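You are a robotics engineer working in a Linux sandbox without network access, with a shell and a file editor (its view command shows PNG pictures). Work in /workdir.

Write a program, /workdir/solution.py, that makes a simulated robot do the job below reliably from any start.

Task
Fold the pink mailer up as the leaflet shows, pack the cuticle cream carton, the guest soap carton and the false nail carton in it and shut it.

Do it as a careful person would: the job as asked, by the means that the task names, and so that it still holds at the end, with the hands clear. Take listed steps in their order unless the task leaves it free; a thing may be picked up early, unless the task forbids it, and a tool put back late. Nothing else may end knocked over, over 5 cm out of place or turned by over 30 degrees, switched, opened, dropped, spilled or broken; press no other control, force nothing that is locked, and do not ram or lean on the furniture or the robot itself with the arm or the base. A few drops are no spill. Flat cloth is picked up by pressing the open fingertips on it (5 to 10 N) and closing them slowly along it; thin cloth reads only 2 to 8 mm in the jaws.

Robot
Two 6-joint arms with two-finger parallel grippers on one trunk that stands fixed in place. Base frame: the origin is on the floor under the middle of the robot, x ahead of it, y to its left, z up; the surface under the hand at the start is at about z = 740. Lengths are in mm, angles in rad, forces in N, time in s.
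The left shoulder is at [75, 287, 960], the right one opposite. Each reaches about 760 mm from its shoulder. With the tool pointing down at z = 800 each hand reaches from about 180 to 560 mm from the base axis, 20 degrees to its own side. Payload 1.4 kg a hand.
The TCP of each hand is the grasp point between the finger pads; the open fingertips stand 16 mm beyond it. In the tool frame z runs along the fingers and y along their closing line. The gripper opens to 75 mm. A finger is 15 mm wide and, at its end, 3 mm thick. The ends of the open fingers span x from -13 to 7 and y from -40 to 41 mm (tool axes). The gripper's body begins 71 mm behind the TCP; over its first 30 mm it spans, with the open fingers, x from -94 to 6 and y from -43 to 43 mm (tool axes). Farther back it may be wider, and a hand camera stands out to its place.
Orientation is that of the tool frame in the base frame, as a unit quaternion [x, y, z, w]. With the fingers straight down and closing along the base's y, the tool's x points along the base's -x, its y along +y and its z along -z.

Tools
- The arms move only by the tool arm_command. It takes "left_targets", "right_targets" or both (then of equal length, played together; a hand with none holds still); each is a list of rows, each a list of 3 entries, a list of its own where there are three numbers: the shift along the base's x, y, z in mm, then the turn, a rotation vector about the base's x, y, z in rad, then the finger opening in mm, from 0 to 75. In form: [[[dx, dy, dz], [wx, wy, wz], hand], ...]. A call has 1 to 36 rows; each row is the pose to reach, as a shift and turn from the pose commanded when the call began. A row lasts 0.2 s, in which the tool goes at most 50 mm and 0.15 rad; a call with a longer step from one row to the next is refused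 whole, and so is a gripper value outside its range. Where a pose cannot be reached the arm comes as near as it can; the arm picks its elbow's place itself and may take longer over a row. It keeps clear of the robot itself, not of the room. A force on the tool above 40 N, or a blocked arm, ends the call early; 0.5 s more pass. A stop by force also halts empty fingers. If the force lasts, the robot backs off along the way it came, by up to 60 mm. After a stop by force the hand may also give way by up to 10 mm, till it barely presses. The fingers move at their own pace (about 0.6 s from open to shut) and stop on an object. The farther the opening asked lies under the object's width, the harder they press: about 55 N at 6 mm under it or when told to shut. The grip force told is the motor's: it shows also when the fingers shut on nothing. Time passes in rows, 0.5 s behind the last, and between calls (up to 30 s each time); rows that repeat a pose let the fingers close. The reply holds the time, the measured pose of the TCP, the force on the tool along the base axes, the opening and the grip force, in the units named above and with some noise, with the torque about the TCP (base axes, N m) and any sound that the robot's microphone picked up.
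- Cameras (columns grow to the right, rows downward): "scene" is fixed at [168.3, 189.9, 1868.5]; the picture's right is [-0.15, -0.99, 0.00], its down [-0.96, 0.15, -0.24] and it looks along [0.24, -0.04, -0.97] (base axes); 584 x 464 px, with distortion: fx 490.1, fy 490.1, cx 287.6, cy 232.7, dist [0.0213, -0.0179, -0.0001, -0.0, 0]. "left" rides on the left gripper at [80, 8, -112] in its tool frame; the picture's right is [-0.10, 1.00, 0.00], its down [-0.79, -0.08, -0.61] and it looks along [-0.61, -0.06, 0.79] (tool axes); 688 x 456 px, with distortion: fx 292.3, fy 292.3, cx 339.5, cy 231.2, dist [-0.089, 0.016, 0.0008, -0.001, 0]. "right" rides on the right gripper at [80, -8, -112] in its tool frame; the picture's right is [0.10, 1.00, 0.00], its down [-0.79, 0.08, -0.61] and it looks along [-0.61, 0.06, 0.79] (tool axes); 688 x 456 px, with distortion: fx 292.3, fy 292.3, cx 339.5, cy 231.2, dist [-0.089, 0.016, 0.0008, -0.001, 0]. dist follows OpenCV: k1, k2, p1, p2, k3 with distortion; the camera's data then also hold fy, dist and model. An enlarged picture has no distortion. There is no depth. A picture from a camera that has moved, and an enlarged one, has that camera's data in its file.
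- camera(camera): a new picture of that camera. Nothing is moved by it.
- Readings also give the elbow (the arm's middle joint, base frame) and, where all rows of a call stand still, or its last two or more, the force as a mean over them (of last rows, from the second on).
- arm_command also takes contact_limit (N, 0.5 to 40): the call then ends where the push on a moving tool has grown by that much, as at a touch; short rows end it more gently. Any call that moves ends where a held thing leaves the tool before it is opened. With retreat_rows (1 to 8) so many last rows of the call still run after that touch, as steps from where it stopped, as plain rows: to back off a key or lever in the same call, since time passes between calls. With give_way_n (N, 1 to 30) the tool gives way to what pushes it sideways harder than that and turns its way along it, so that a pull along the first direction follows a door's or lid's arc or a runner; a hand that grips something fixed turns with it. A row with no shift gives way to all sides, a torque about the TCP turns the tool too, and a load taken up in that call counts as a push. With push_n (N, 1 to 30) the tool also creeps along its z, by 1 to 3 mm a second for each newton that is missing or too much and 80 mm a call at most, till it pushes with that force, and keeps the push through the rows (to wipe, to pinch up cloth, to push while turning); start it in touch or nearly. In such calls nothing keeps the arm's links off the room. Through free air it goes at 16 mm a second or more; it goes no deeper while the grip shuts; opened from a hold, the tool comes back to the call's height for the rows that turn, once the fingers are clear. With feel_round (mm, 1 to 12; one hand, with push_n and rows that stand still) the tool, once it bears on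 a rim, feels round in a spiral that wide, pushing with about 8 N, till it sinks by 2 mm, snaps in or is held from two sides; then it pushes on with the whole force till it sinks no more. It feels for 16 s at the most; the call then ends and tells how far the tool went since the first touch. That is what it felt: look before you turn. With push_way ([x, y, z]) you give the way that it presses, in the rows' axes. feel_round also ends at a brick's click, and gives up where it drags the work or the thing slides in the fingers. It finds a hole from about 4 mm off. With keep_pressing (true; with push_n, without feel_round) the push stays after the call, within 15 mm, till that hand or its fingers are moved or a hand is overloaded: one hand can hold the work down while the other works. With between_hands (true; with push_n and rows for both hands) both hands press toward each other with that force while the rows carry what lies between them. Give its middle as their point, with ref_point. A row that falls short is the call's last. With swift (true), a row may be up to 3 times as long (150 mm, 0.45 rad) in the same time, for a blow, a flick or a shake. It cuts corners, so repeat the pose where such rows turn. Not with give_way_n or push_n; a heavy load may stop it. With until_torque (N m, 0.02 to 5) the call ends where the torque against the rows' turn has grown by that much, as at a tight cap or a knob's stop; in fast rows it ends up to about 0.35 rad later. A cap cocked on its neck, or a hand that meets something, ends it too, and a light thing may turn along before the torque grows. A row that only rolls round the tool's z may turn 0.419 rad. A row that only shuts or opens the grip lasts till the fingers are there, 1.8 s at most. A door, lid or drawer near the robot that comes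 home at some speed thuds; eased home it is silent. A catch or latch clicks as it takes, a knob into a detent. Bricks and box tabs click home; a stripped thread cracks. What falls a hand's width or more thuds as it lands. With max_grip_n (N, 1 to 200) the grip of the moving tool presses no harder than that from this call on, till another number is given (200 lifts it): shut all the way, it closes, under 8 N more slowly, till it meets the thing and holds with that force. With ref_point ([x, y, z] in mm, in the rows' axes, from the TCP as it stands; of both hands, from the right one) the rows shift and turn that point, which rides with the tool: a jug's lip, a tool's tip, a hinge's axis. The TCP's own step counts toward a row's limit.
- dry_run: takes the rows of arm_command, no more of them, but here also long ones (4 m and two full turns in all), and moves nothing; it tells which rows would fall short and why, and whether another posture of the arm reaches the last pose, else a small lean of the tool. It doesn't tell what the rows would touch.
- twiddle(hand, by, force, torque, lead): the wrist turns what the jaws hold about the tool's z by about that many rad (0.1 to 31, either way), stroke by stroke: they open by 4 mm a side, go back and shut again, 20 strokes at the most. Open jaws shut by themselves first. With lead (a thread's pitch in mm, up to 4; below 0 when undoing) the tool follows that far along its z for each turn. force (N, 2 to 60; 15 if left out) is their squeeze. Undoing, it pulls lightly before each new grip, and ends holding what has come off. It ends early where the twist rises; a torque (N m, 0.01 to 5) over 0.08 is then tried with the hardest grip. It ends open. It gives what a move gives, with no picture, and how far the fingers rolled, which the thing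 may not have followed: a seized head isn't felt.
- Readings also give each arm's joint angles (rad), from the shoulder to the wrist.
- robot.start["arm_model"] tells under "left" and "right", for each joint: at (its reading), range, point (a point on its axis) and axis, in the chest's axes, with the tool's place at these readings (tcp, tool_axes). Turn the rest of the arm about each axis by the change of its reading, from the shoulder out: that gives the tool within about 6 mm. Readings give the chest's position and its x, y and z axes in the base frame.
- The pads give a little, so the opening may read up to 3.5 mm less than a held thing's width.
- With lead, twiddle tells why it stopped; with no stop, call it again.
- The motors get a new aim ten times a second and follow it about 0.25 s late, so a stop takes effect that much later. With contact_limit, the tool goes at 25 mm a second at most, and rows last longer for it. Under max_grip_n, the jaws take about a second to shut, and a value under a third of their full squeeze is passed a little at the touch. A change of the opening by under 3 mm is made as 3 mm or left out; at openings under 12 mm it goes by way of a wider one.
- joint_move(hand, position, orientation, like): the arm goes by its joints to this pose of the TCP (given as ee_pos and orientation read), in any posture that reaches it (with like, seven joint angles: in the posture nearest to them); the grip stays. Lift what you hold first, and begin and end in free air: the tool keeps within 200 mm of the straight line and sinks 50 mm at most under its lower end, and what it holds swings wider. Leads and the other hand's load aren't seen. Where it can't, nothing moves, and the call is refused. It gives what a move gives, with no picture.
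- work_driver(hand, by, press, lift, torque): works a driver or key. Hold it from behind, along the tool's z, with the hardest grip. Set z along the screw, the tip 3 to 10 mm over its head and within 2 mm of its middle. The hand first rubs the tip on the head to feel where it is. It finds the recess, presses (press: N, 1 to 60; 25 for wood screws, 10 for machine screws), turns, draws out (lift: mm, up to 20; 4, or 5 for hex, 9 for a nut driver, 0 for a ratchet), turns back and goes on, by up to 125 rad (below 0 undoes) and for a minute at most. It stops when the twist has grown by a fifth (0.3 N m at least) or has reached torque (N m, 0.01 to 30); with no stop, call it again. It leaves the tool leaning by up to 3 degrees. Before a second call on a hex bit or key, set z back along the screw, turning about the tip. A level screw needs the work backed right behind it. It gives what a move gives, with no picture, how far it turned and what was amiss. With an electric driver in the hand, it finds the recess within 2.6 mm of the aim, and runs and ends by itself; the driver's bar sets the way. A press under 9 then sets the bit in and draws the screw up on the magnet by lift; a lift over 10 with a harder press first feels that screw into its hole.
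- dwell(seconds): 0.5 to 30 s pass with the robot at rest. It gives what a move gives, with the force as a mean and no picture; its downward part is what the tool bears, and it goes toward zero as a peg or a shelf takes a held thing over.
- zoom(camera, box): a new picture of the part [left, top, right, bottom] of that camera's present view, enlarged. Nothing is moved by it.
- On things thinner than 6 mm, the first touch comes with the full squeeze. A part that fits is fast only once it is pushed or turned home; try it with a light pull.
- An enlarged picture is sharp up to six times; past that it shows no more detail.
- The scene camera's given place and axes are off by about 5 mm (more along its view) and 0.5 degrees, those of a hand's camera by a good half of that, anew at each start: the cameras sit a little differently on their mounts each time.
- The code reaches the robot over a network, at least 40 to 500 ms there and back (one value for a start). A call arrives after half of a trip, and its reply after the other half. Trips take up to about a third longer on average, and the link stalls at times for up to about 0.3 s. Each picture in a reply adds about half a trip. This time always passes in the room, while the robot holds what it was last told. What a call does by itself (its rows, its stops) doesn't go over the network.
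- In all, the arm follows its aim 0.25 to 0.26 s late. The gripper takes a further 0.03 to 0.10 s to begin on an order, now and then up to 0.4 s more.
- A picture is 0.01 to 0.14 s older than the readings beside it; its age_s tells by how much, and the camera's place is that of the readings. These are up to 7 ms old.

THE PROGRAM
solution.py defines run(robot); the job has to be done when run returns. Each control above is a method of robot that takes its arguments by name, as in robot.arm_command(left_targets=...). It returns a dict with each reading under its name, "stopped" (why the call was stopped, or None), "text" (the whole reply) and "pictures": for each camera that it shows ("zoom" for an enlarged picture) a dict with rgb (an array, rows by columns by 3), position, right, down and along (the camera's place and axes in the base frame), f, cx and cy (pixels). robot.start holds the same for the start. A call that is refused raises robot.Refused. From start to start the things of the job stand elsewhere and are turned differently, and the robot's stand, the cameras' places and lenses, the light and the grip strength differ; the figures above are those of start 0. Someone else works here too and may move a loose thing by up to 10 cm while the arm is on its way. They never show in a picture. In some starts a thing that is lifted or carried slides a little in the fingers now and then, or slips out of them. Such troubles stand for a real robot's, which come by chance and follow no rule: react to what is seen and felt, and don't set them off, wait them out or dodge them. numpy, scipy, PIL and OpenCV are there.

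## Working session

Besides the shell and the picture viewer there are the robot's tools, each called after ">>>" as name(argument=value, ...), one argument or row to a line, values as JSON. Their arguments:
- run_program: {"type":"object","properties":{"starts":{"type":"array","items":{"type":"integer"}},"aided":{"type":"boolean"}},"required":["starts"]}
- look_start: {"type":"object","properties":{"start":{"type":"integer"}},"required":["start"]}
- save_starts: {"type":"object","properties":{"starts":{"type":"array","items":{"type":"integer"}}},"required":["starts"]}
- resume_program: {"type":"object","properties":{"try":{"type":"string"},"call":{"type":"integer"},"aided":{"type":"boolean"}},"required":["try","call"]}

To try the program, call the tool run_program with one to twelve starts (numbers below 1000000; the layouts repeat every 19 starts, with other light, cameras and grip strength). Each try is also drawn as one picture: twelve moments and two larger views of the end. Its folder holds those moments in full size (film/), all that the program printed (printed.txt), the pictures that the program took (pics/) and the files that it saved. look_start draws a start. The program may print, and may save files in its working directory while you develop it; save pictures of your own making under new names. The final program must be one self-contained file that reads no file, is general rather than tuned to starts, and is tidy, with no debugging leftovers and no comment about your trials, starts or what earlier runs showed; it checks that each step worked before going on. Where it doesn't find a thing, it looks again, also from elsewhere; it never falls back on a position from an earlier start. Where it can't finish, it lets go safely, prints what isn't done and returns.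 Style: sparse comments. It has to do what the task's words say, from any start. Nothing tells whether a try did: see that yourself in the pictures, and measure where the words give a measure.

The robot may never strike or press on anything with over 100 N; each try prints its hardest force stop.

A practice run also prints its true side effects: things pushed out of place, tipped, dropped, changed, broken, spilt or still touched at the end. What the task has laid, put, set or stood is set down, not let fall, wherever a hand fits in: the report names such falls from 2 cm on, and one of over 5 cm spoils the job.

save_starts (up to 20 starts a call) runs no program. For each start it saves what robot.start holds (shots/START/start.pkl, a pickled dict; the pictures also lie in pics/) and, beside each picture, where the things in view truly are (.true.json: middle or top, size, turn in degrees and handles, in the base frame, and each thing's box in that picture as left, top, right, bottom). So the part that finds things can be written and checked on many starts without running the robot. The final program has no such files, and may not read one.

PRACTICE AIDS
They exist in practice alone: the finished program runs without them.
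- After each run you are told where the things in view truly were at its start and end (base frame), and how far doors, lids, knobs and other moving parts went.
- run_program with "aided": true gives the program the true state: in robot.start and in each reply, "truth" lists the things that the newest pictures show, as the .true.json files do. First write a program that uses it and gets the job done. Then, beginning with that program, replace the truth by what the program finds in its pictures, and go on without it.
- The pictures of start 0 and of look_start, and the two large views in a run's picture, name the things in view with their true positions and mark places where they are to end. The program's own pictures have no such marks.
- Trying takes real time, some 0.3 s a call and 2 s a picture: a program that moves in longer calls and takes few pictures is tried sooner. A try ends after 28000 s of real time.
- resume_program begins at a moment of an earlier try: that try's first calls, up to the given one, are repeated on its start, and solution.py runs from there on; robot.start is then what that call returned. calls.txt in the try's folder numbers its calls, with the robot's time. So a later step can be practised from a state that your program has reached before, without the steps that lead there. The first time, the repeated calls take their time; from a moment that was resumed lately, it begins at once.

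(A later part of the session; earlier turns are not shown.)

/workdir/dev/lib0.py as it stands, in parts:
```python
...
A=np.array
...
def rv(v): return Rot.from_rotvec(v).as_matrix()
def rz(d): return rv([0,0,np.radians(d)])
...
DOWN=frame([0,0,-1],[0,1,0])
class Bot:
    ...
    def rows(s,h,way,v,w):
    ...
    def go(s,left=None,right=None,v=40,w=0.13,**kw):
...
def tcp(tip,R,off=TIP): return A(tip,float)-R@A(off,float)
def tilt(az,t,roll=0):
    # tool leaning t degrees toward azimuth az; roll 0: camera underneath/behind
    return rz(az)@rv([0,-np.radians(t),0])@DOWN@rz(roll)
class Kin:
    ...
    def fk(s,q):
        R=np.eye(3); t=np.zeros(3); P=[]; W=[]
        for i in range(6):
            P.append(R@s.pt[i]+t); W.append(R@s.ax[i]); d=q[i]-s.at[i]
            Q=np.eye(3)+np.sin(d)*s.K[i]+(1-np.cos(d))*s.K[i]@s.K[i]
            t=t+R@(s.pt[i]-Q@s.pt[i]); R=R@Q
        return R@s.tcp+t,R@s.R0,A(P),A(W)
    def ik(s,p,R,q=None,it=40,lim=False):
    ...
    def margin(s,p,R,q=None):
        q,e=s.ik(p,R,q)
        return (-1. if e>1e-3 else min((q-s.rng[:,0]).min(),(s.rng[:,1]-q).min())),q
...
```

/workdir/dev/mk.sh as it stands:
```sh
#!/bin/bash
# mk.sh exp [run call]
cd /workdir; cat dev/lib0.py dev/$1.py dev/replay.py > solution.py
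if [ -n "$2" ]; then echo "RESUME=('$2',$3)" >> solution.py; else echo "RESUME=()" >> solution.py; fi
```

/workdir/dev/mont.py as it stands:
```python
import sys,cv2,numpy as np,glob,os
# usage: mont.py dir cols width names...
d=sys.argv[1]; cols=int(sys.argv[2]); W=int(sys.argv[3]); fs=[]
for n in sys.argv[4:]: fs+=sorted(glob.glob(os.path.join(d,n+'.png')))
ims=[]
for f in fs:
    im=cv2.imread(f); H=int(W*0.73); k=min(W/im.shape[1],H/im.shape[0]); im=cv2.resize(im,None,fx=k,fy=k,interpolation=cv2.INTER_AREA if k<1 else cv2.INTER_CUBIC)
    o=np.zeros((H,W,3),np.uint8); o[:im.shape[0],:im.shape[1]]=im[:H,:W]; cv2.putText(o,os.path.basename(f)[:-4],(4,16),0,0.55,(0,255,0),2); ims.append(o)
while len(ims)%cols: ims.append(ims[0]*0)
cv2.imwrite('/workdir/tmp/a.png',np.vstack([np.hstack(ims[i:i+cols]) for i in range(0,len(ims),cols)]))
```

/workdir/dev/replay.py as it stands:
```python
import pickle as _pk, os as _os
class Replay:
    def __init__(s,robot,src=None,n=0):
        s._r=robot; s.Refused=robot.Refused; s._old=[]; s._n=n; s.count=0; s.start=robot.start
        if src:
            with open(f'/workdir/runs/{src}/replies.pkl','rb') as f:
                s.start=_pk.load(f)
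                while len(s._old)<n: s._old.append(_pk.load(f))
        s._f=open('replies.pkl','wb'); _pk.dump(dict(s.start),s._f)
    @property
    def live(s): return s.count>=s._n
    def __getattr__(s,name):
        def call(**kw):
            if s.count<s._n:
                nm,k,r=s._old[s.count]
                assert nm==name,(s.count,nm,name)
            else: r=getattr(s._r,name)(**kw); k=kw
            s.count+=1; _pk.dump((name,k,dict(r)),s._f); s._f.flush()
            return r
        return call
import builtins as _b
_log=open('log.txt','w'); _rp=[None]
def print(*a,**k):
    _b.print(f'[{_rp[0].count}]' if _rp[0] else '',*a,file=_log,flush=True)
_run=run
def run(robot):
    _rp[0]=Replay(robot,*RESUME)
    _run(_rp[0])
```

View /workdir/start0/pics/000_scene.png

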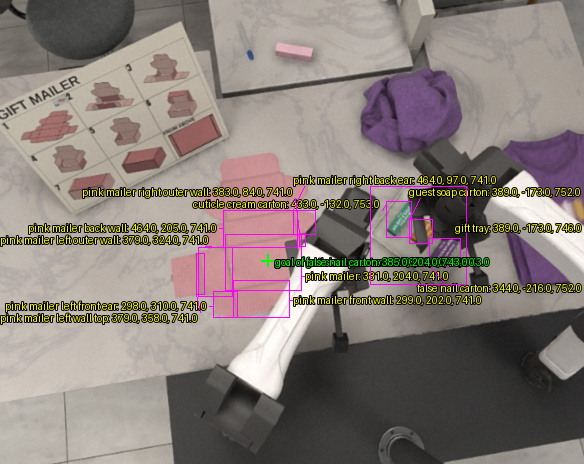

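View /workdir/start0/pics/000_left.png

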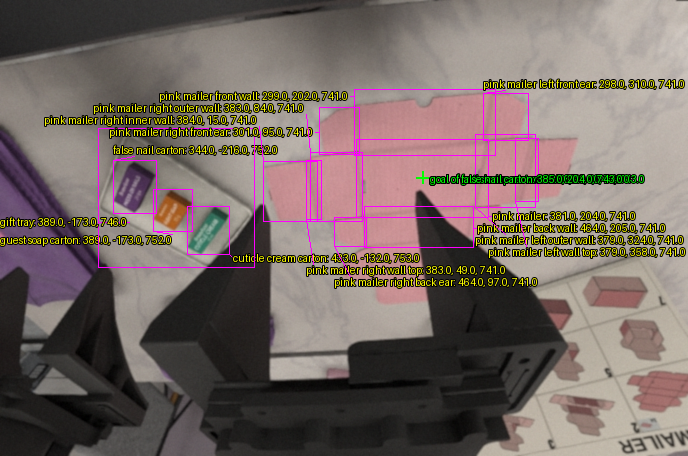

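```bash
cd /workdir && cat dev/e3.py dev/e4.py && cat tmp/cal.py tmp/cal2.py && ls runs/009_start0 runs/010_start0 && python3 -c "
import pickle
s=pickle.load(open('shots/0/start.pkl','rb'))
print(s.keys()); print(s['arm_model']); print(s['text'][:1500])
"
```

```text
def run(robot):
    b=Bot(robot); m=b.T['pink mailer']; B=Box(m['centre'],m['yaw'])
    Rr=tilt(65,30)
    Rl=tilt(-89,18,-90)
    sg=np.sign(Rl[1,1]); off=A([0,sg*37.5,16])
    x=22
    b.go(left=[(tcp(B.p(x,230,120),Rl,off),Rl,75)]); 
    b.go(right=[(tcp(B.p(x-5,-75,80),Rr),Rr,0)])
    b.go(left=[(tcp(B.p(x,230,12),Rl,off),Rl,75)],right=[(tcp(B.p(x-5,-75,20),Rr),Rr,0)],v=20)
    touch(b,dict(left=4,right=10)); b.show()
    p0=b.cmd['left'][0]; print(tipw(b,'left',off))
    b.go(left=[(p0+[0,-20,1],Rl,75),(p0+[0,-22,5],Rl,75),(p0+[0,-23,10],Rl,75),(p0+[0,-25,16],Rl,75)],v=2); b.show('',['left'])
    b.pic('left','a1'); print(b.angles())
    def arc(th,r): return tcp(B.p(x,88.3+r*np.cos(np.radians(th)),3+r*np.sin(np.radians(th))),Rl,off)
    for th,r in ((12,116),(20,114),(30,112),(40,108),(50,100),(60,90)):
        b.go(left=[(arc(th,r),Rl,75)],v=4); b.show(str(th),['left'])
        b.pic('left',f'b{th}'); print(b.angles())
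    for th in (75,90):
        b.go(left=[(arc(th,80),Rl,75)],v=6); b.show(str(th),['left']);b.pic('left',f'c{th}a'); print(b.angles())
        b.go(left=[(arc(20,100),Rl,75)],v=6); b.pic('left',f'c{th}b'); print('released',b.angles())
    b.r.dwell(seconds=20); b.pic('left'); print('later',b.angles())
def run(robot):
    b=Bot(robot); m=b.T['pink mailer']; B=Box(m['centre'],m['yaw']); rng=np.random.default_rng(1)
    park={'left':([150,520,950],rz(60)@DOWN,75),'right':([200,-400,950],DOWN,75)}
    for h,o in (('left','right'),('right','left')):
        b.go(**{o:[park[o]]})
        n=0;tries=0
        while n<22 and tries<3000:
            tries+=1
            base=A([60,300 if h=='left' else -300]); tip=B.p(rng.uniform(-130,60),rng.uniform(-200,200),rng.uniform(45,150))
            az0=np.degrees(np.arctan2(*(tip[:2]-base)[::-1]))
            az=az0+rng.uniform(-80,80); R=tilt(az,rng.uniform(0,32),0); R=R@rz(rng.uniform(-90,90))
            p=tcp(tip,R)
            if p[0]<260: continue
            cam=p+R@[80,0,-112]; al=R@[-.61,0,.79]; hit=cam+al*(740-cam[2])/min(al[2],-1e-3)
            if np.linalg.norm(hit-B.p(30,0,0))>170 or cam[0]<210: continue
            q=A(b.last[h+'_joint angles'])[[0,1,3,4,5,6]]
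            if b.K[h].margin(p,R,q)[0]<0.1: continue
            try: b.go(**{h:[(p,R,75 if n%4==0 else 0)]})
            except RuntimeError: continue
            b.go(**{h:[(None,None,None)]})
            b.pic(h,f'{h}{n:02d}'); n+=1
exec(open('dev/lib0.py').read()); exec(open('dev/model.py').read())
import glob,sys
from scipy.optimize import least_squares
def pnp(V,place,ang):
    R,t=BLANK.frames(place,ang); p0,R0=V.p.copy(),V.R.copy(); x=np.zeros(6)
    for span in (30,20,12,8,4,3,3):
        own,P,uv,n=V.rim(R,t); d=V.edges(uv,n,span); ok=np.isfinite(d)
        P,n,tg=P[ok],n[ok],(uv+n*d[:,None])[ok]
        def f(x): return np.r_[((V.project(P,p0+x[:3],rv(x[3:]/100)@R0)-tg)*n).sum(1),x/30]
        r=least_squares(f,x,loss='cauchy',f_scale=max(0.5,span/6)); x=r.x
        V.p,V.R=p0+x[:3],rv(x[3:]/100)@R0
    res=f(x)[:-6]; C=np.linalg.inv(r.jac.T@r.jac)*0.3**2
    return x,res,own[ok],tg,C,len(uv),r.jac[:-6].T@r.jac[:-6]
if __name__=='__main__':
  out={}; ims=[]; RES=[]
  for run in sys.argv[1:]:
    for f in sorted(glob.glob(f'runs/{run}/*t[0-9][0-9].pkl')):
        d=pickle.load(open(f,'rb')); m=d['T']['pink mailer']; V=View(d['pic']); h=f.split('/')[-1][:-6]
        x,res,own,tg,C,N,H=pnp(V,(*m['centre'][:2],m['yaw']+90),np.zeros(17))
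        tp=A(d['last'][h+'_ee_pos']); p0=A(d['pic']['position']); dt=x[:3]+(rv(x[3:]/100)-np.eye(3))@(tp-p0)
        if int(f[-6:-4])<6: print(f[5:],'tcp err',dt,'rot',np.degrees(x[3:]/100),'n',len(res),N,'mad %.2f'%np.median(abs(res)),'mean %.2f'%np.median(res))
        out[f]=dict(h=h,last=d['last'],p=V.p,R=V.R,p0=p0,R0=View(d['pic']).R,mad=np.median(abs(res)),n=len(res),H=H)
        im=np.ascontiguousarray(d['pic']['rgb'][:,:,::-1])
        for (u,v),e in zip(tg,res): cv2.circle(im,(int(u+.5),int(v+.5)),1,(0,255,0) if abs(e)<1 else (255,0,0),-1)
        ims.append(im)
  pickle.dump(out,open('tmp/cal.pkl','wb'))
  print(np.round([o['mad'] for o in out.values()],2).tolist())
  cv2.imwrite('tmp/a.png',np.vstack([np.hstack([ims[0],ims[5]]),np.hstack([ims[24],ims[50]])]))
exec(open('dev/lib0.py').read())
from scipy.optimize import least_squares
D=pickle.load(open('tmp/cal.pkl','rb'))
np.set_printoptions(precision=2)
def grav(K,q):
    p,R,P,W=K.fk(q)
    ms=[(1,(P[1]+P[2])/2,1.4),(2,(P[2]+P[3])/2,1.0),(3,(P[3]+P[4])/2,.45),(4,P[5],.4),(5,p+R@[-40,0,-95],.6)]
    return A([sum(np.cross(c-P[j],[0,0,-9.81*m])@W[j] for k,c,m in ms if k>=j) for j in range(6)])/1000
for run in ('start0','start16'):
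  st=pickle.load(open(f'shots/{run[5:]}/start.pkl','rb'))
  for h in ('left','right'):
    K=Kin(st['arm_model'][h]); S=[v for k,v in D.items() if run+'/' in k and v['h']==h]
    Q=A([A(s['last'][h+'_joint angles'])[[0,1,3,4,5,6]] for s in S]); G=A([grav(K,q) for q in Q])
    dirn=np.sign(np.diff(np.r_[Q[:1],Q],axis=0))
    FK=[K.fk(q) for q in Q]
    def res(x,mode):
        o=[]
        for s,q,g,d,fk in zip(S,Q,G,dirn,FK):
            dq=x[:6].copy()
            if 'g' in mode: dq=dq+x[12:18]*g
            if 'b' in mode: dq=dq+x[18:24]*d
            if 's' in mode: dq=dq+x[24:30]*np.tanh(g/0.05)
            if 'k' in mode: dq=dq+x[30:36]*(q-Q.mean(0))
            p,R,_,_=K.fk(q+np.radians(dq)); dR=R@fk[1].T
            cp=p+dR@(s['p0']-fk[0])+R@x[6:9]; cR=dR@s['R0']@rv(np.radians(x[9:12]))
            if 'B' in mode: M=rv(np.radians(x[36:39])); cp=M@(cp-[380,200,740])+[380,200,740]+x[39:42]; cR=M@cR
            w=Rot.from_matrix(cR@s['R'].T).as_rotvec(); tp=fk[0]
            o.append(np.r_[cp-s['p']+np.cross(w,tp-s['p0']),np.degrees(w)*3])
        return A(o)
    for mode in ('','g','gb','gs','gk','gB','gbsB'):
        r=least_squares(lambda x:np.r_[res(x,mode).ravel(),x*0.1],np.zeros(42),loss='soft_l1',max_nfev=15)
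        e=res(r.x,mode); print(run,h,mode.ljust(5),'pos rms',np.sqrt((e[:,:3]**2).mean(0)),'rot',np.sqrt((e[:,3:]**2).mean(0))/3)
        if mode=='gbsB': print('    off',r.x[:6],'cam',r.x[6:12],'\n    g',r.x[12:18],'b',r.x[18:24],'s',r.x[24:30],'B',r.x[36:])
runs/009_start0:
a1.pkl
a1.png
b12.pkl
b12.png
b20.pkl
b20.png
b30.pkl
b30.png
b40.pkl
b40.png
b50.pkl
b50.png
b60.pkl
b60.png
c75a.pkl
c75a.png
c75b.pkl
c75b.png
c90a.pkl
c90a.png
c90b.pkl
c90b.png
calls.txt
film
film.png
log.txt
pics
printed.txt
replies.pkl
solution.py

runs/010_start0:
calls.txt
film
film.png
left00.pkl
left00.png
left01.pkl
left01.png
left02.pkl
left02.png
left03.pkl
left03.png
left04.pkl
left04.png
left05.pkl
left05.png
left06.pkl
left06.png
left07.pkl
left07.png
left08.pkl
left08.png
left09.pkl
left09.png
left10.pkl
left10.png
left11.pkl
left11.png
left12.pkl
left12.png
left13.pkl
left13.png
left14.pkl
left14.png
left15.pkl
left15.png
left16.pkl
left16.png
left17.pkl
left17.png
left18.pkl
left18.png
left19.pkl
left19.png
left20.pkl
left20.png
left21.pkl
left21.png
log.txt
pics
printed.txt
replies.pkl
right00.pkl
right00.png
right01.pkl
right01.png
right02.pkl
right02.png
right03.pkl
right03.png
right04.pkl
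right04.png
right05.pkl
right05.png
right06.pkl
right06.png
right07.pkl
right07.png
right08.pkl
right08.png
right09.pkl
right09.png
right10.pkl
right10.png
right11.pkl
right11.png
right12.pkl
right12.png
right13.pkl
right13.png
right14.pkl
right14.png
right15.pkl
right15.png
right16.pkl
right16.png
right17.pkl
right17.png
right18.pkl
right18.png
right19.pkl
right19.png
right20.pkl
right20.png
right21.pkl
right21.png
solution.py
dict_keys(['stopped', 'text', 'time_s', 'left_ee_pos', 'left_orientation', 'left_contact_force', 'left_ft_torque', 'left_opening', 'left_grasp_force', 'left_joint angles', 'left_elbow', 'right_ee_pos', 'right_orientation', 'right_contact_force', 'right_ft_torque', 'right_opening', 'right_grasp_force', 'right_joint angles', 'right_elbow', 'chest position', 'chest axes', 'pictures', 'arm_model'])
{'left': {'at': [0.70075, 0.15952, 0.0, 1.52821, 1.44601, 1.57149, 0.69255], 'range': [[-2.58309, 3.01942], [-1.53589, 2.05949], [0.0, 0.0], [0.03491, 3.05433], [-1.53589, 1.53589], [0.03491, 3.10669], [-2.05949, 2.05949]], 'point': [[60.0, 300.0, -40.9], [75.3, 287.1, 0.0], [75.3, 287.1, 0.0], [107.3, 260.1, 260.6], [298.7, 98.6, 291.7], [329.3, 72.8, 218.0], [299.3, 98.1, 182.4]], 'axis': [[0.0, 0.0, -1.0], [0.6448, 0.7644, 0.0], [0.0, 0.0, 0.0], [0.6448, 0.7644, 0.0], [0.6448, 0.7644, 0.0], [0.7643, -0.6448, 0.0078], [-0.0064, 0.0046, 1.0]], 'slides': [False, False, False, False, False, False, False], 'tcp': [256.2, 97.9, 51.1], 'tool_axes': [[-0.9999, 0.0082, -0.0064], [0.0082, 1.0, -0.0045], [0.0064, -0.0046, -1.0]]}, 'right': {'at': [0.53704, 0.26564, 0.0, 1.52612, 1.34129, 1.56591, 0.52796], 'range': [[-2.58309, 3.01942], [-1.53589, 2.05949], [0.0, 0.0], [0.03491, 3.05433], [-1.53589, 1.53589], [0.03491, 3.10669], [-2.05949, 2.05949]], 'point': [[60.0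, -300.0, -40.9], [77.2, -289.7, 0.0], [77.2, -289.7, 0.0], [136.7, -254.3, 254.7], [353.4, -125.3, 259.6], [387.9, -104.8, 185.9], [354.1, -124.7, 150.3]], 'axis': [[0.0, 0.0, 1.0], [-0.5116, 0.8592, 0.0], [0.0, 0.0, 0.0], [-0.5116, 0.8592, 0.0], [-0.5116, 0.8592, 0.0], [-0.8592, -0.5116, -0.0086], [0.0049, 0.0087, -1.0]], 'slides': [False, False, False, False, False, False, False], 'tcp': [310.8, -123.9, 19.1], 'tool_axes': [[-0.9999, -0.0091, -0.005], [-0.0092, 0.9999, 0.0086], [0.0049, 0.0087, -1.0]]}}
time_s: 0.0
left_ee_pos: [256.3, 97.7, 1011.1]
left_orientation: [0.004, 1.0, -0.003, 0.004]
left_contact_force: [0.4, -0.6, -0.2]
left_ft_torque: [0.02, -0.04, -0.01]
left_opening: 74.9
left_grasp_force: 0.0
left_joint angles: [0.7, 0.159, 0.0, 1.529, 1.447, 1.571, 0.693]
left_elbow: [107.1, 260.2, 1220.9]
right_ee_pos: [310.7, -124.3, 979.2]
right_orientation: [-0.004, 1.0, 0.004, 0.003]
right_contact_force: [-0.5, -0.2, 0.7]
right_ft_torque: [0.02, -0.03, -0.04]
right_opening: 74.9
right_grasp_force: 0.1
right_joint angles: [0.538, 0.265, 0.0, 1.525, 1.34, 1.566, 0.527]
right_elbow: [137.0, -254.0, 1214.9]
chest position: [0.1, -0.2, 960.1]
chest axes: [[1.0, -0.0004, 0.0], [0.0004, 1.0, 0.0], [0.0, 0.0, 1.0]]
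```

```bash
cd /workdir && cat > tmp/fr.py <<'E'
exec(open('dev/lib0.py').read())
import sys
np.set_printoptions(precision=2)
def grav(K,q):
    p,R,P,W=K.fk(q)
    ms=[(1,(P[1]+P[2])/2,1.4),(2,(P[2]+P[3])/2,1.0),(3,(P[3]+P[4])/2,.45),(4,P[5],.4),(5,p+R@[-40,0,-95],.6)]
    return A([sum(np.cross(c-P[j],[0,0,-9.81*m])@W[j] for k,c,m in ms if k>=j) for j in range(6)])/1000
J=[0,1,3,4,5,6]
for run in sys.argv[1:]:
    f=open(f'runs/{run}/replies.pkl','rb'); st=pickle.load(f); L=[]
    while 1:
        try: L.append(pickle.load(f))
        except EOFError: break
    for h in ('left','right'):
        K=Kin(st['arm_model'][h]); cp=A(st[h+'_ee_pos']); cR=Rot.from_quat(st[h+'_orientation']).as_matrix(); qc=A(st[h+'_joint angles'])[J]
        D=[]; dr=np.zeros(6)
        for nm,k,r in L:
            if nm!='arm_command' or h+'_targets' not in k: continue
            for row in k[h+'_targets']:
                p=cp+row[0]; R=rv(row[1])@cR; q,_=K.ik(p,R,qc); d=q-qc; dr=np.where(abs(d)>2e-3,np.sign(d),dr); qc=q
            cp,cR=p,R; q=A(r[h+'_joint angles'])[J]
            if len(k[h+'_targets'])==1: D.append((np.degrees(q-qc),dr.copy(),grav(K,q),np.degrees(q-prev)))
            prev=q
        E,S,G,M=[A(x) for x in zip(*D)]
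        print(run,h,len(E),'late move',abs(M).mean(0))
        for j in range(6):
            X=np.c_[np.ones(len(E)),S[:,j],G[:,j],S[:,j]*abs(G[:,j])]
            o=[]
            for cols in ([0,1],[0,1,2],[0,1,2,3]):
                c=np.linalg.lstsq(X[:,cols],E[:,j],rcond=1e-3)[0]; o.append(f'{c} rms {np.std(E[:,j]-X[:,cols]@c):.2f}')
            print('  j',j+1,'sd %.2f'%E[:,j].std(),' | '.join(o),'G %.1f..%.1f'%(G[:,j].min(),G[:,j].max()))
E
python3 tmp/fr.py 010_start0 010_start16; python3 dev/mont.py runs/009_start0 2 600 b40 b60 && grep -n "would meet" -r runs/*/log.txt runs/*/printed.txt | head -3
```

```text
010_start0 left 22 late move [0.07 0.1  0.11 0.47 0.34 1.12]
  j 1 sd 0.23 [ 0.02 -0.02] rms 0.23 | [ 0.02 -0.02  0.  ] rms 0.23 | [ 0.02 -0.02  0.    0.  ] rms 0.23 G 0.0..0.0
  j 2 sd 0.29 [-0.03 -0.13] rms 0.27 | [-0.3  -0.17  0.05] rms 0.26 | [-0.14 -0.46  0.01  0.05] rms 0.25 G 2.8..10.1
  j 3 sd 0.27 [-0.    0.06] rms 0.27 | [ 0.2   0.05 -0.05] rms 0.27 | [ 0.49  0.46 -0.12 -0.1 ] rms 0.26 G 3.8..4.9
  j 4 sd 0.50 [ 0.15 -0.36] rms 0.35 | [ 0.06 -0.36  0.28] rms 0.35 | [ 0.15 -0.56  0.    0.66] rms 0.34 G 0.1..0.5
  j 5 sd 0.38 [ 0.08 -0.33] rms 0.20 | [ 0.08 -0.3   0.72] rms 0.19 | [ 0.08 -0.3   0.7  -0.08] rms 0.19 G -0.2..0.2
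  j 6 sd 0.49 [ 0.   -0.42] rms 0.25 | [ 0.   -0.42  0.4 ] rms 0.25 | [ 0.01 -0.46  3.63 11.03] rms 0.25 G -0.0..0.0
010_start0 right 22 late move [0.06 0.09 0.23 0.61 0.46 0.91]
  j 1 sd 0.24 [-0.01  0.04] rms 0.23 | [-0.01  0.04  0.  ] rms 0.23 | [-0.01  0.04  0.    0.  ] rms 0.23 G 0.0..0.0
  j 2 sd 0.50 [ 0.13 -0.21] rms 0.46 | [-0.54 -0.24  0.06] rms 0.45 | [ 0.56  1.77 -0.03 -0.18] rms 0.42 G 7.3..12.7
  j 3 sd 0.67 [-0.12 -0.17] rms 0.65 | [-0.97 -0.15  0.16] rms 0.65 | [-1.18  0.89  0.2  -0.2 ] rms 0.65 G 4.8..5.4
  j 4 sd 0.62 [ 0.14 -0.44] rms 0.44 | [ 0.   -0.46  0.33] rms 0.44 | [ 0.07 -0.33  0.2  -0.28] rms 0.43 G 0.1..0.7
  j 5 sd 0.40 [-0.04 -0.35] rms 0.19 | [-0.08 -0.3   1.31] rms 0.17 | [-0.09 -0.26  0.98 -0.72] rms 0.16 G -0.1..0.2
  j 6 sd 0.55 [-0.05 -0.43] rms 0.34 | [-0.05 -0.43  4.51] rms 0.34 | [-0.04 -0.39  4.48 -8.85] rms 0.34 G -0.0..0.0
010_start16 left 22 late move [0.06 0.07 0.13 0.68 0.3  1.02]
  j 1 sd 0.18 [ 0.01 -0.1 ] rms 0.16 | [ 0.01 -0.1   0.  ] rms 0.16 | [ 0.01 -0.1   0.    0.  ] rms 0.16 G 0.0..0.0
  j 2 sd 0.23 [ 0.01 -0.17] rms 0.16 | [ 0.26 -0.12 -0.04] rms 0.14 | [ 0.21  0.04 -0.02 -0.03] rms 0.14 G 3.4..11.6
  j 3 sd 0.20 [ 0.03 -0.13] rms 0.15 | [-0.78 -0.1   0.18] rms 0.14 | [-2.16  1.77  0.46 -0.4 ] rms 0.11 G 3.7..5.1
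  j 4 sd 0.39 [ 0.05 -0.31] rms 0.24 | [ 0.17 -0.33 -0.36] rms 0.23 | [ 0.2  -0.47 -0.36  0.42] rms 0.22 G 0.1..0.7
  j 5 sd 0.55 [-0.   -0.53] rms 0.14 | [-0.01 -0.47  1.07] rms 0.11 | [-0.01 -0.51  1.58  0.81] rms 0.10 G -0.2..0.2
  j 6 sd 0.54 [-0.02 -0.51] rms 0.18 | [-0.02 -0.5   2.67] rms 0.18 | [ -0.04  -0.45  -1.73 -15.08] rms 0.18 G -0.0..0.0
010_start16 right 22 late move [0.04 0.16 0.29 0.89 0.39 0.82]
  j 1 sd 0.11 [-0.01 -0.02] rms 0.11 | [-0.01 -0.02  0.  ] rms 0.11 | [-0.01 -0.02  0.    0.  ] rms 0.11 G 0.0..0.0
  j 2 sd 0.67 [-0.12 -0.35] rms 0.59 | [ 2.28 -0.12 -0.25] rms 0.49 | [ 1.97  1.7  -0.2  -0.19] rms 0.43 G 6.9..12.9
  j 3 sd 1.15 [ 0.34 -0.39] rms 1.09 | [-3.08 -0.3   0.7 ] rms 1.07 | [-9.46  8.67  1.96 -1.81] rms 1.03 G 4.1..5.2
  j 4 sd 0.76 [-0.16 -0.51] rms 0.57 | [ 0.08 -0.52 -0.81] rms 0.56 | [ 0.12 -0.17 -0.98 -1.18] rms 0.54 G 0.1..0.6
  j 5 sd 0.50 [ 0.02 -0.48] rms 0.18 | [-0.04 -0.39  1.43] rms 0.13 | [-0.05 -0.35  1.11 -0.66] rms 0.13 G -0.2..0.2
  j 6 sd 0.58 [-0.06 -0.58] rms 0.11 | [-0.06 -0.58 -5.14] rms 0.11 | [-0.06 -0.59 -5.2   2.47] rms 0.11 G -0.0..0.0
runs/008_start0/log.txt:4:[1]    !! ['right hand out of reach, approached as far as the arm can: row 5 (row 5: the arm would meet the other arm; short by 39.0 mm and 0.122 rad)']
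runs/008_start0/log.txt:28:[30]    !! ['left hand out of reach, approached as far as the arm can: row 11 (row 11: the arm would meet the other arm; short by 4.0 mm and 0.0 rad)']
runs/008_start0/log.txt:33:[34]    !! ['left hand out of reach, approached as far as the arm can: row 9 (row 9: the arm would meet the other arm; short by 8.0 mm and 0.0 rad)']
```

View /workdir/tmp/a.png

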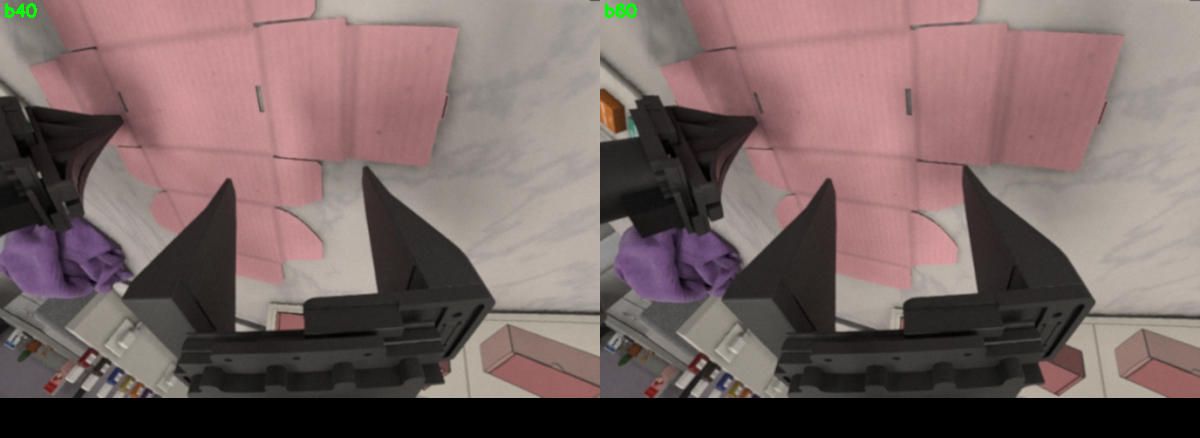

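```bash
cd /workdir && cat > dev/e5.py <<'E'
def run(robot):
    b=Bot(robot); rng=np.random.default_rng(1); J=[0,1,3,4,5,6]
    b.go(left=[([330,420,900],DOWN,0)],right=[([380,-150,900],tilt(30,20),0)])
    out=[]; t0=time.time()
    while len(out)<500:
        c=A([rng.uniform(320,420),rng.uniform(100,280),745.])
        Rl=tilt(rng.uniform(-130,70),rng.uniform(0,50),0)@rz(rng.uniform(-110,110)); Rr=tilt(rng.uniform(20,110),rng.uniform(10,55),0)@rz(rng.uniform(-110,110))
        gl,gr=rng.choice([0,75],2)
        az=np.radians(rng.uniform(0,200)); u=A([np.cos(az),np.sin(az),0]); dz=rng.uniform(0,80)
        ok=True; rows={'left':[],'right':[]}; Q={'left':[],'right':[]}; PP={'left':[],'right':[]}
        for h,R,g,sg in (('left',Rl,gl,1),('right',Rr,gr,-1)):
            q=A(b.last[h+'_joint angles'])[J]; p0,R0=b.cmd[h]
            for i in range(36):
                d=max(0,35-i)/35*130
                p=tcp(c+u*sg*d*(1 if sg>0 else 0)+A([0,1,0.5])*sg*d*(0.6 if sg>0 else 0)+(A([0,-1.2,0.3])*d if sg<0 else A([0,0,dz])),R)
                m,q=b.K[h].margin(p,R,q)
                if m<0.05: ok=False; break
                rows[h].append([(p-p0).tolist(),Rot.from_matrix(R@R0.T).as_rotvec().tolist(),float(g)]); Q[h].append(q); PP[h].append(p)
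            if not ok: break
        if not ok: continue
        try: r=robot.dry_run(left_targets=rows['left'],right_targets=rows['right'])
        except robot.Refused as e: print('ref',e); continue
        if len(out)<6: print(r['text'][:700])
        out.append(dict(Q=Q,P=PP,R=dict(left=Rl,right=Rr),g=(gl,gr),text=r['text']))
        if len(out)%20==0: pickle.dump(out,open('dry.pkl','wb'))
        if time.time()-t0>900: break
    pickle.dump(out,open('dry.pkl','wb')); print(len(out),time.time()-t0)
E
dev/mk.sh e5
```

```text
(no output)
```

>>> run_program(
  starts=[0],
)

```text
start 0: the program ran to its end; ended at 166 s after 501 calls; force stops 0; side effects: none; picture: runs/011_start0/film.png
truly, at the start (base frame, mm): pink mailer middle [381.0, 204.0, 741.0], turned -89.0 degrees; cuticle cream carton middle [433.0, -132.0, 753.0], turned 134.0 degrees; pink mailer top [385.0, 204.0, 743.0], turned -89.0 degrees; guest soap carton middle [389.0, -173.0, 752.0], turned 134.0 degrees; false nail carton middle [344.0, -216.0, 752.0], turned 134.0 degrees; gift tray middle [389.0, -173.0, 746.0], turned 134.0 degrees; pink mailer right front ear middle [301.0, 95.0, 741.0], turned to -0.0 degrees (shut 90.0, open 0.0); pink mailer right inner wall middle [384.0, 15.0, 741.0], turned to -0.0 degrees (shut 90.0, open 0.0); pink mailer front wall middle [299.0, 202.0, 741.0], turned to 0.0 degrees (shut 90.0, open 0.0); pink mailer right outer wall middle [383.0, 84.0, 741.0], turned to -0.0 degrees (shut 90.0, open 0.0); pink mailer right wall top middle [383.0, 49.0, 741.0], turned to -0.0 degrees (shut 90.0, open 0.0); pink mailer right back ear middle [464.0, 97.0, 741.0], turned to 0.0 degrees (shut 90.0, open 0.0); pink mailer left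 front ear middle [298.0, 310.0, 741.0], turned to -0.0 degrees (shut 90.0, open 0.0); pink mailer back wall middle [464.0, 205.0, 741.0], turned to -0.0 degrees (shut 90.0, open 0.0); pink mailer left outer wall middle [379.0, 324.0, 741.0], turned to -0.0 degrees (shut 90.0, open 0.0); pink mailer left wall top middle [379.0, 358.0, 741.0], turned to -0.0 degrees (shut 90.0, open 0.0)
truly, at the end (base frame, mm): pink mailer middle [381.0, 204.0, 741.0], turned -89.0 degrees; cuticle cream carton middle [433.0, -132.0, 753.0], turned 134.0 degrees; pink mailer top [385.0, 204.0, 743.0], turned -89.0 degrees; guest soap carton middle [389.0, -173.0, 752.0], turned 134.0 degrees; false nail carton middle [344.0, -216.0, 752.0], turned 134.0 degrees; gift tray middle [389.0, -173.0, 746.0], turned 134.0 degrees; pink mailer left inner wall middle [378.0, 392.0, 741.0], turned to -0.0 degrees (shut 90.0, open 0.0); pink mailer left wall top middle [379.0, 358.0, 741.0], turned to -0.0 degrees (shut 90.0, open 0.0); pink mailer left outer wall middle [379.0, 324.0, 741.0], turned to -0.0 degrees (shut 90.0, open 0.0); pink mailer left front ear middle [298.0, 310.0, 741.0], turned to -0.0 degrees (shut 90.0, open 0.0); pink mailer left back ear middle [461.0, 312.0, 741.0], turned to 0.0 degrees (shut 90.0, open 0.0); pink mailer right inner wall middle [384.0, 15.0, 741.0], turned to -0.0 degrees (shut 90.0, open 0.0); pink mailer right wall top middle [383.0, 49.0, 741.0], turned to -0.0 degrees (shut 90.0, open 0.0); pink mailer front wall middle [299.0, 202.0, 741.0], turned to 0.0 degrees (shut 90.0, open 0.0); pink mailer right outer wall middle [383.0, 84.0, 741.0], turned to -0.0 degrees (shut 90.0, open 0.0); pink mailer left lid wing middle [544.0, 306.0, 741.0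], turned to 0.0 degrees (shut 90.0, open 0.0)
truly, parts that move: pink mailer right front ear turns from 90 (shut) to 0 (open) degrees: -0 at the start, -0 to -0 on the way, -0 at the end; pink mailer right inner wall turns from 90 (shut) to 0 (open) degrees: -0 at the start, -0 to -0 on the way, -0 at the end; pink mailer front wall turns from 90 (shut) to 0 (open) degrees: 0 at the start, 0 to 0 on the way, 0 at the end; pink mailer right outer wall turns from 90 (shut) to 0 (open) degrees: -0 at the start, -0 to -0 on the way, -0 at the end; pink mailer right wall top turns from 90 (shut) to 0 (open) degrees: -0 at the start, -0 to -0 on the way, -0 at the end; pink mailer right back ear turns from 90 (shut) to 0 (open) degrees: 0 at the start, 0 to 0 on the way, 0 at the end; pink mailer left front ear turns from 90 (shut) to 0 (open) degrees: -0 at the start, -0 to -0 on the way, -0 at the end; pink mailer back wall turns from 90 (shut) to 0 (open) degrees: -0 at the start, -0 to -0 on the way, -0 at the end
```

```bash
cd /workdir && cut -c1-600 runs/011_start0/log.txt | head -20; python3 -c "
import pickle,re,collections
D=pickle.load(open('runs/011_start0/dry.pkl','rb'))
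c=collections.Counter()
for d in D:
    c[tuple(sorted(set(re.findall(r'row \d+: ([a-z ]+)',d['text']))))]+=1
print(c)
"
```

```text
[2] every row is in reach
[3] every row is in reach
[4] every row is in reach
[5] every row is in reach
[6] every row is in reach
[7] every row is in reach
[501] 500 181.08939003944397
Counter({(): 334, ('the arm would meet the other arm',): 127, ('the arm would meet the robot',): 32, ('the arm would meet the other arm', 'the arm would meet the robot'): 7})
```

```bash
cd /workdir && cat > tmp/dry.py <<'E'
exec(open('dev/lib0.py').read())
import re
D=pickle.load(open('runs/011_start0/dry.pkl','rb')); st=pickle.load(open('shots/0/start.pkl','rb')); K={h:Kin(m) for h,m in st['arm_model'].items()}
def segd(a,b,c,d):
    t=np.linspace(0,1,25)[:,None]; P=a+(b-a)*t; u=d-c; k=np.clip((P-c)@u/max(u@u,1e-9),0,1)[:,None]
    return np.linalg.norm(P-c-k*u,axis=1).min()
def pts(h,q):
    p,R,P,W=K[h].fk(q); return dict(sh=P[1],el=P[2],w4=P[3],w5=P[4],w6=P[5],tcp=p,R=R)
n=0
for d in D:
    if 'other arm' in d['text'] or 'the robot' in d['text']:
        if n<6: print(d['text'][:400])
        n+=1
S=[]
for d in D:
    m=re.search(r'row (\d+): the arm would meet the other',d['text'])
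    if m:
        i=int(m.group(1))-1
        if i==0: continue
        a,b=pts('left',d['Q']['left'][i]),pts('right',d['Q']['right'][i]); S.append((1,a,b,d))
    elif 'every row' in d['text']:
        S.append((0,pts('left',d['Q']['left'][-1]),pts('right',d['Q']['right'][-1]),d))
pickle.dump(S,open('tmp/dryS.pkl','wb'))
for y,a,b,d in [s for s in S if s[0]][:40]:
    print(y,d['g'],'tcp %.0f'%np.linalg.norm(a['tcp']-b['tcp']),'hand-hand %.0f'%segd(a['tcp']-a['R'][:,2]*60,a['w6'],b['tcp']-b['R'][:,2]*60,b['w6']),'w6 %.0f w5 %.0f w4 %.0f'%tuple(np.linalg.norm(a[k]-b[k]) for k in ('w6','w5','w4')),'fore %.0f'%segd(a['el'],a['w4'],b['el'],b['w4']))
E
python3 tmp/dry.py
```

```text
left hand would fall short: row 33 (row 33: the arm would meet the other arm; short by 5.0 mm and 0.0 rad; another posture of the arm reaches the last pose)
left hand would fall short: row 35 (row 35: the arm would meet the other arm; short by 5.0 mm and 0.0 rad; another posture of the arm reaches the last pose)
right hand would fall short: row 31 (row 31: the arm would meet the other arm; short by 3.0 mm and 0.0 rad; another posture of the arm reaches the last pose)
right hand would fall short: row 21 (row 21: the arm would meet the other arm; short by 5.0 mm and 0.0 rad; another posture of the arm reaches the last pose)
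left hand would fall short: row 34 (row 34: the arm would meet the other arm; short by 6.0 mm and 0.0 rad; another posture of the arm reaches the last pose)
left hand would fall short: row 29 (row 29: the arm would meet the other arm; short by 3.0 mm and 0.0 rad; another posture of the arm reaches the last pose)
1 (np.int64(0), np.int64(0)) tcp 57 hand-hand 91 w6 118 w5 116 w4 180 fore 180
1 (np.int64(0), np.int64(75)) tcp 71 hand-hand 108 w6 129 w5 113 w4 205 fore 201
1 (np.int64(75), np.int64(75)) tcp 57 hand-hand 81 w6 118 w5 121 w4 170 fore 165
1 (np.int64(75), np.int64(75)) tcp 118 hand-hand 131 w6 131 w5 107 w4 183 fore 183
1 (np.int64(75), np.int64(75)) tcp 79 hand-hand 83 w6 136 w5 141 w4 207 fore 207
1 (np.int64(75), np.int64(75)) tcp 84 hand-hand 95 w6 115 w5 102 w4 163 fore 163
1 (np.int64(0), np.int64(75)) tcp 105 hand-hand 119 w6 134 w5 121 w4 200 fore 200
1 (np.int64(0), np.int64(0)) tcp 110 hand-hand 126 w6 141 w5 117 w4 194 fore 194
1 (np.int64(75), np.int64(0)) tcp 68 hand-hand 103 w6 171 w5 161 w4 263 fore 260
1 (np.int64(75), np.int64(75)) tcp 79 hand-hand 92 w6 118 w5 101 w4 145 fore 145
1 (np.int64(75), np.int64(0)) tcp 65 hand-hand 114 w6 117 w5 101 w4 199 fore 199
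1 (np.int64(0), np.int64(75)) tcp 103 hand-hand 126 w6 135 w5 133 w4 222 fore 222
1 (np.int64(75), np.int64(0)) tcp 84 hand-hand 93 w6 135 w5 111 w4 167 fore 165
1 (np.int64(75), np.int64(0)) tcp 60 hand-hand 98 w6 98 w5 87 w4 161 fore 161
1 (np.int64(75), np.int64(75)) tcp 94 hand-hand 114 w6 179 w5 177 w4 229 fore 227
1 (np.int64(0), np.int64(75)) tcp 77 hand-hand 102 w6 116 w5 89 w4 154 fore 154
1 (np.int64(75), np.int64(75)) tcp 72 hand-hand 104 w6 110 w5 113 w4 168 fore 167
1 (np.int64(0), np.int64(0)) tcp 80 hand-hand 80 w6 141 w5 114 w4 175 fore 175
1 (np.int64(0), np.int64(0)) tcp 100 hand-hand 136 w6 159 w5 166 w4 249 fore 249
1 (np.int64(0), np.int64(0)) tcp 113 hand-hand 99 w6 99 w5 89 w4 153 fore 153
1 (np.int64(0), np.int64(75)) tcp 34 hand-hand 68 w6 128 w5 128 w4 203 fore 203
1 (np.int64(0), np.int64(0)) tcp 33 hand-hand 77 w6 98 w5 110 w4 182 fore 182
1 (np.int64(75), np.int64(75)) tcp 73 hand-hand 94 w6 110 w5 91 w4 201 fore 201
1 (np.int64(75), np.int64(75)) tcp 29 hand-hand 81 w6 108 w5 113 w4 152 fore 152
1 (np.int64(75), np.int64(0)) tcp 45 hand-hand 92 w6 100 w5 96 w4 176 fore 176
1 (np.int64(75), np.int64(75)) tcp 117 hand-hand 107 w6 124 w5 103 w4 151 fore 151
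1 (np.int64(0), np.int64(75)) tcp 16 hand-hand 25 w6 95 w5 148 w4 98 fore 91
1 (np.int64(75), np.int64(0)) tcp 120 hand-hand 102 w6 109 w5 104 w4 169 fore 169
1 (np.int64(0), np.int64(0)) tcp 133 hand-hand 123 w6 134 w5 137 w4 173 fore 164
1 (np.int64(0), np.int64(75)) tcp 102 hand-hand 115 w6 118 w5 120 w4 163 fore 163
1 (np.int64(0), np.int64(75)) tcp 90 hand-hand 108 w6 167 w5 149 w4 257 fore 255
1 (np.int64(75), np.int64(75)) tcp 81 hand-hand 90 w6 129 w5 134 w4 187 fore 187
1 (np.int64(75), np.int64(75)) tcp 163 hand-hand 136 w6 136 w5 99 w4 156 fore 156
1 (np.int64(0), np.int64(0)) tcp 107 hand-hand 127 w6 136 w5 111 w4 170 fore 170
1 (np.int64(75), np.int64(0)) tcp 138 hand-hand 104 w6 104 w5 87 w4 163 fore 163
1 (np.int64(0), np.int64(0)) tcp 131 hand-hand 127 w6 127 w5 113 w4 148 fore 148
1 (np.int64(75), np.int64(0)) tcp 119 hand-hand 103 w6 113 w5 118 w4 120 fore 109
1 (np.int64(75), np.int64(75)) tcp 66 hand-hand 68 w6 127 w5 98 w4 157 fore 157
1 (np.int64(75), np.int64(0)) tcp 133 hand-hand 102 w6 127 w5 111 w4 148 fore 148
1 (np.int64(75), np.int64(0)) tcp 42 hand-hand 52 w6 126 w5 93 w4 141 fore 141
```

```bash
cd /workdir && cat > tmp/dry2.py <<'E'
exec(open('dev/lib0.py').read())
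from scipy.optimize import least_squares
S=pickle.load(open('tmp/dryS.pkl','rb'))
def sph(a):
    T=lambda v:a['tcp']+a['R']@A(v,float)
    o=[(0,a['el']+(a['w4']-a['el'])*t) for t in (.3,.5,.7,.85)]+[(1,a['w4']),(2,(a['w4']+a['w5'])/2),(3,a['w5']),(4,a['w6']),(5,T([-45,0,-100])),(6,T([80,0,-112])),(7,T([30,0,-125]))]
    o+=[(8,T([x,y,-80])) for x in (-75,-15) for y in (-30,30)]
    return A([k for k,_ in o]),A([p for _,p in o])
y=A([s[0] for s in S]); k=sph(S[0][1])[0]
Dm=A([np.linalg.norm(sph(a)[1][:,None]-sph(b)[1][None],axis=2) for _,a,b,_ in S])
def gap(r): return (Dm-r[k][:,None]-r[k][None]).reshape(len(S),-1).min(1)
def res(r): g=gap(r); return np.where(y,g+2,np.minimum(g,0))
best=None
for s in range(10):
    r=least_squares(res,np.random.default_rng(s).uniform(20,50,9),loss='soft_l1',f_scale=5)
    if best is None or r.cost<best.cost: best=r
print(best.x); g=gap(best.x); print('boundary',np.percentile(g[y==1],[2,10,50,90,98])); print('free',np.percentile(g[y==0],[1,3,10,50]))
E
python3 tmp/dry2.py
```

```text
[ -22.3   -6.6 -125.3   23.5  -17.4  -43.3    9.7    7.    14.5]
boundary [-14.9  -4.2  12.   30.1  42.8]
free [-23.9 -19.8 -13.2   3.7]
```

```bash
cd /workdir && cat >> tmp/dry2.py <<'E'
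names='f3 f5 f7 f85 w4 w45 w5 w6 mot cam boom r1 r2 r3 r4'.split()
print('min over free'); 
print(names); print(np.percentile(Dm[y==0],1,axis=0).round())
E
python3 tmp/dry2.py | tail -17; python3 - <<'E'
import pickle,re
D=pickle.load(open('/workdir/runs/011_start0/dry.pkl','rb'))
import numpy as np
for d in [d for d in D if 'the robot' in d['text']][:8]:
    m=re.search(r'(\w+) hand would fall short: row (\d+)',d['text']); h=m.group(1); i=int(m.group(2))-1
    print(d['text'][:200]); print('   ',np.round(d['P'][h][i]),np.round(d['R'][h][:,2],2),np.round(d['Q'][h][i],2))
E
```

```text
min over free
['f3', 'f5', 'f7', 'f85', 'w4', 'w45', 'w5', 'w6', 'mot', 'cam', 'boom', 'r1', 'r2', 'r3', 'r4']
[[203. 177. 159. 156. 157. 180. 200. 239. 261. 271. 264. 268. 260. 283. 279.]
 [169. 138. 116. 108. 115. 135. 163. 201. 224. 239. 226. 230. 227. 250. 241.]
 [150. 109.  79.  73.  72.  94. 127. 161. 191. 200. 189. 201. 199. 217. 207.]
 [144.  97.  63.  46.  44.  69.  99. 138. 168. 171. 164. 177. 172. 193. 186.]
 [141.  98.  62.  41.  38.  58.  76. 120. 143. 144. 141. 149. 139. 169. 168.]
 [147. 102.  63.  35.  25.  36.  55.  92. 114. 120. 114. 115. 110. 135. 135.]
 [158. 113.  75.  49.  27.  22.  35.  71.  90. 100.  86.  82.  84. 109. 104.]
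 [187. 143. 109.  82.  56.  26.  23.  35.  46.  65.  53.  53.  41.  64.  67.]
 [206. 164. 128. 106.  79.  46.  23.  22.  27.  58.  30.  33.  21.  35.  41.]
 [190. 160. 124.  96.  66.  39.  19.  33.  48.  24.  25.  58.  48.  69.  64.]
 [203. 165. 128. 101.  74.  44.  23.  29.  41.  35.  30.  39.  43.  64.  55.]
 [205. 166. 132. 104.  79.  50.  30.  21.  23.  37.  21.  29.  27.  43.  41.]
 [209. 169. 138. 111.  86.  55.  25.  22.  30.  57.  29.  20.  28.  47.  44.]
 [224. 183. 145. 122.  99.  64.  37.  14.  16.  40.  29.  18.  21.  25.  16.]
 [234. 196. 154. 130. 109.  76.  48.  25.  18.  68.  43.  19.  16.  34.  28.]]
left hand would fall short: row 2, 3, 4, 5, 6, 7, 8, 9, 10, 11, 12, 13, 14, 15, 16, 17, 18, 19, 20, 21, 22, 23, 24, 25, 26, 27, 28, 29, 30, 31, 32, 33, 34, 35, 36 (row 2: the arm would meet the robot'
    [287. 384. 857.] [ 0.67  0.36 -0.64] [-0.29 -0.59  2.96 -0.09  1.72  0.22]
left hand would fall short: row 1, 2, 3, 4, 5, 6, 7 (row 1: the arm would meet the robot's body; short by 51.0 mm and 0.314 rad; another posture of the arm reaches the last pose)
    [204. 273. 874.] [ 0.51 -0.2  -0.84] [-0.52 -0.9   2.87  0.78  1.13  0.68]
left hand would fall short: row 1, 2, 3, 4, 5, 6, 7, 8, 9, 10, 11, 12, 13, 14, 15, 16, 17, 18, 19, 20, 21, 22, 23, 24, 25, 26, 27, 28, 29, 30, 31, 32, 33, 34, 35, 36 (row 1: the arm would meet the rob
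    [242. 256. 819.] [ 0.39 -0.57 -0.73] [-0.3  -0.18  2.82  0.23  0.86 -0.41]
left hand would fall short: row 1, 2, 3, 4, 5, 6, 7, 8, 9, 10, 11, 12, 13, 14, 15, 16, 17, 18, 19, 20, 21, 22, 23, 24, 25, 26, 27, 28, 29, 30, 31, 32, 33, 34, 35, 36 (row 1: the arm would meet the rob
    [268. 324. 814.] [ 0.4   0.42 -0.82] [ 0.14 -0.22  2.79  0.18  2.05  0.7 ]
left hand would fall short: row 1, 2, 3, 4, 5, 6, 7, 8, 9, 10, 11, 12, 13, 14, 15, 16, 17, 18, 19, 20, 21, 22, 23, 24, 25, 26, 27, 28, 29, 30, 31, 32, 33, 34, 35, 36 (row 1: the arm would meet the rob
    [246. 203. 816.] [ 0.64  0.01 -0.77] [ 0.83 -0.26  2.88  0.01  2.07  0.21]
left hand would fall short: row 1, 2, 3, 4, 5, 6, 7, 8, 9, 10, 11, 12, 13, 14, 15, 16, 17, 18, 19, 20, 21, 22, 23, 24, 25, 26, 27, 28, 29, 30, 31, 32 (row 1: the arm would meet the robot's body; short
    [200. 194. 850.] [ 0.6  -0.17 -0.78] [ 0.98 -0.73  2.9   0.42  1.98  0.26]
left hand would fall short: row 1, 2, 3, 4, 5, 6, 7, 8, 9, 10, 11, 12, 13, 14, 15, 16, 17, 18, 19, 20, 21, 22, 23, 24 (row 1: the arm would meet the robot's body; short by 30.0 mm and 0.14 rad; anothe
    [204. 344. 852.] [ 0.37  0.46 -0.81] [ 0.42 -0.45  2.82  0.6   2.18 -0.1 ]
left hand would fall short: row 1, 2, 3, 4, 5, 6, 7, 8 (row 1: the arm would meet the robot's body; short by 42.0 mm and 0.192 rad; another posture of the arm reaches the last pose)
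    [194. 222. 872.] [ 0.38  0.14 -0.91] [ 0.98 -0.35  2.6   0.78  1.98 -0.06]
```

```bash
cd /workdir && cat > tmp/dry3.py <<'E'
exec(open('dev/lib0.py').read())
import re
D=pickle.load(open('runs/011_start0/dry.pkl','rb')); st=pickle.load(open('shots/0/start.pkl','rb')); K={h:Kin(m) for h,m in st['arm_model'].items()}
o=[]
for n,d in enumerate(D):
    if 'every row' not in d['text']: continue
    w=[np.linalg.norm(K['left'].fk(d['Q']['left'][i])[2][4]-K['right'].fk(d['Q']['right'][i])[2][4]) for i in (0,12,24,30,35)]
    o.append((min(w),n,w))
o.sort()
for m,n,w in o[:12]: print(n,A(w),D[n]['g'],D[n]['text'][:100])
print(np.percentile([x[0] for x in o],[5,10,20,30,50]))
E
python3 tmp/dry3.py
```

```text
294 [383.4 254.4 123.9  58.6  12.9] (np.int64(75), np.int64(0)) every row is in reach
440 [190.6 103.1  22.   33.1  66.7] (np.int64(75), np.int64(75)) every row is in reach
35 [394.2 262.1 129.5  64.7  23.4] (np.int64(0), np.int64(0)) every row is in reach
470 [245.5 123.6  23.6  61.7 108.5] (np.int64(0), np.int64(0)) every row is in reach
5 [327.8 194.1  63.9  26.   67.1] (np.int64(75), np.int64(0)) every row is in reach
10 [292.1 179.8  69.7  26.8  46.1] (np.int64(75), np.int64(0)) every row is in reach
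318 [241.5 141.6  46.5  29.7  61. ] (np.int64(75), np.int64(0)) every row is in reach
167 [283.6 148.5  31.2  61.6 112.7] (np.int64(75), np.int64(75)) every row is in reach
21 [383.7 260.6 137.4  76.8  32.4] (np.int64(75), np.int64(75)) every row is in reach
279 [231.3 132.4  38.4  33.9  70.3] (np.int64(0), np.int64(75)) every row is in reach
234 [345.7 215.7  88.2  34.4  46.2] (np.int64(0), np.int64(75)) every row is in reach
321 [356.5 224.5  95.9  37.1  34.6] (np.int64(0), np.int64(75)) every row is in reach
[ 42.4  54.   66.5  79.8 115.7]
```

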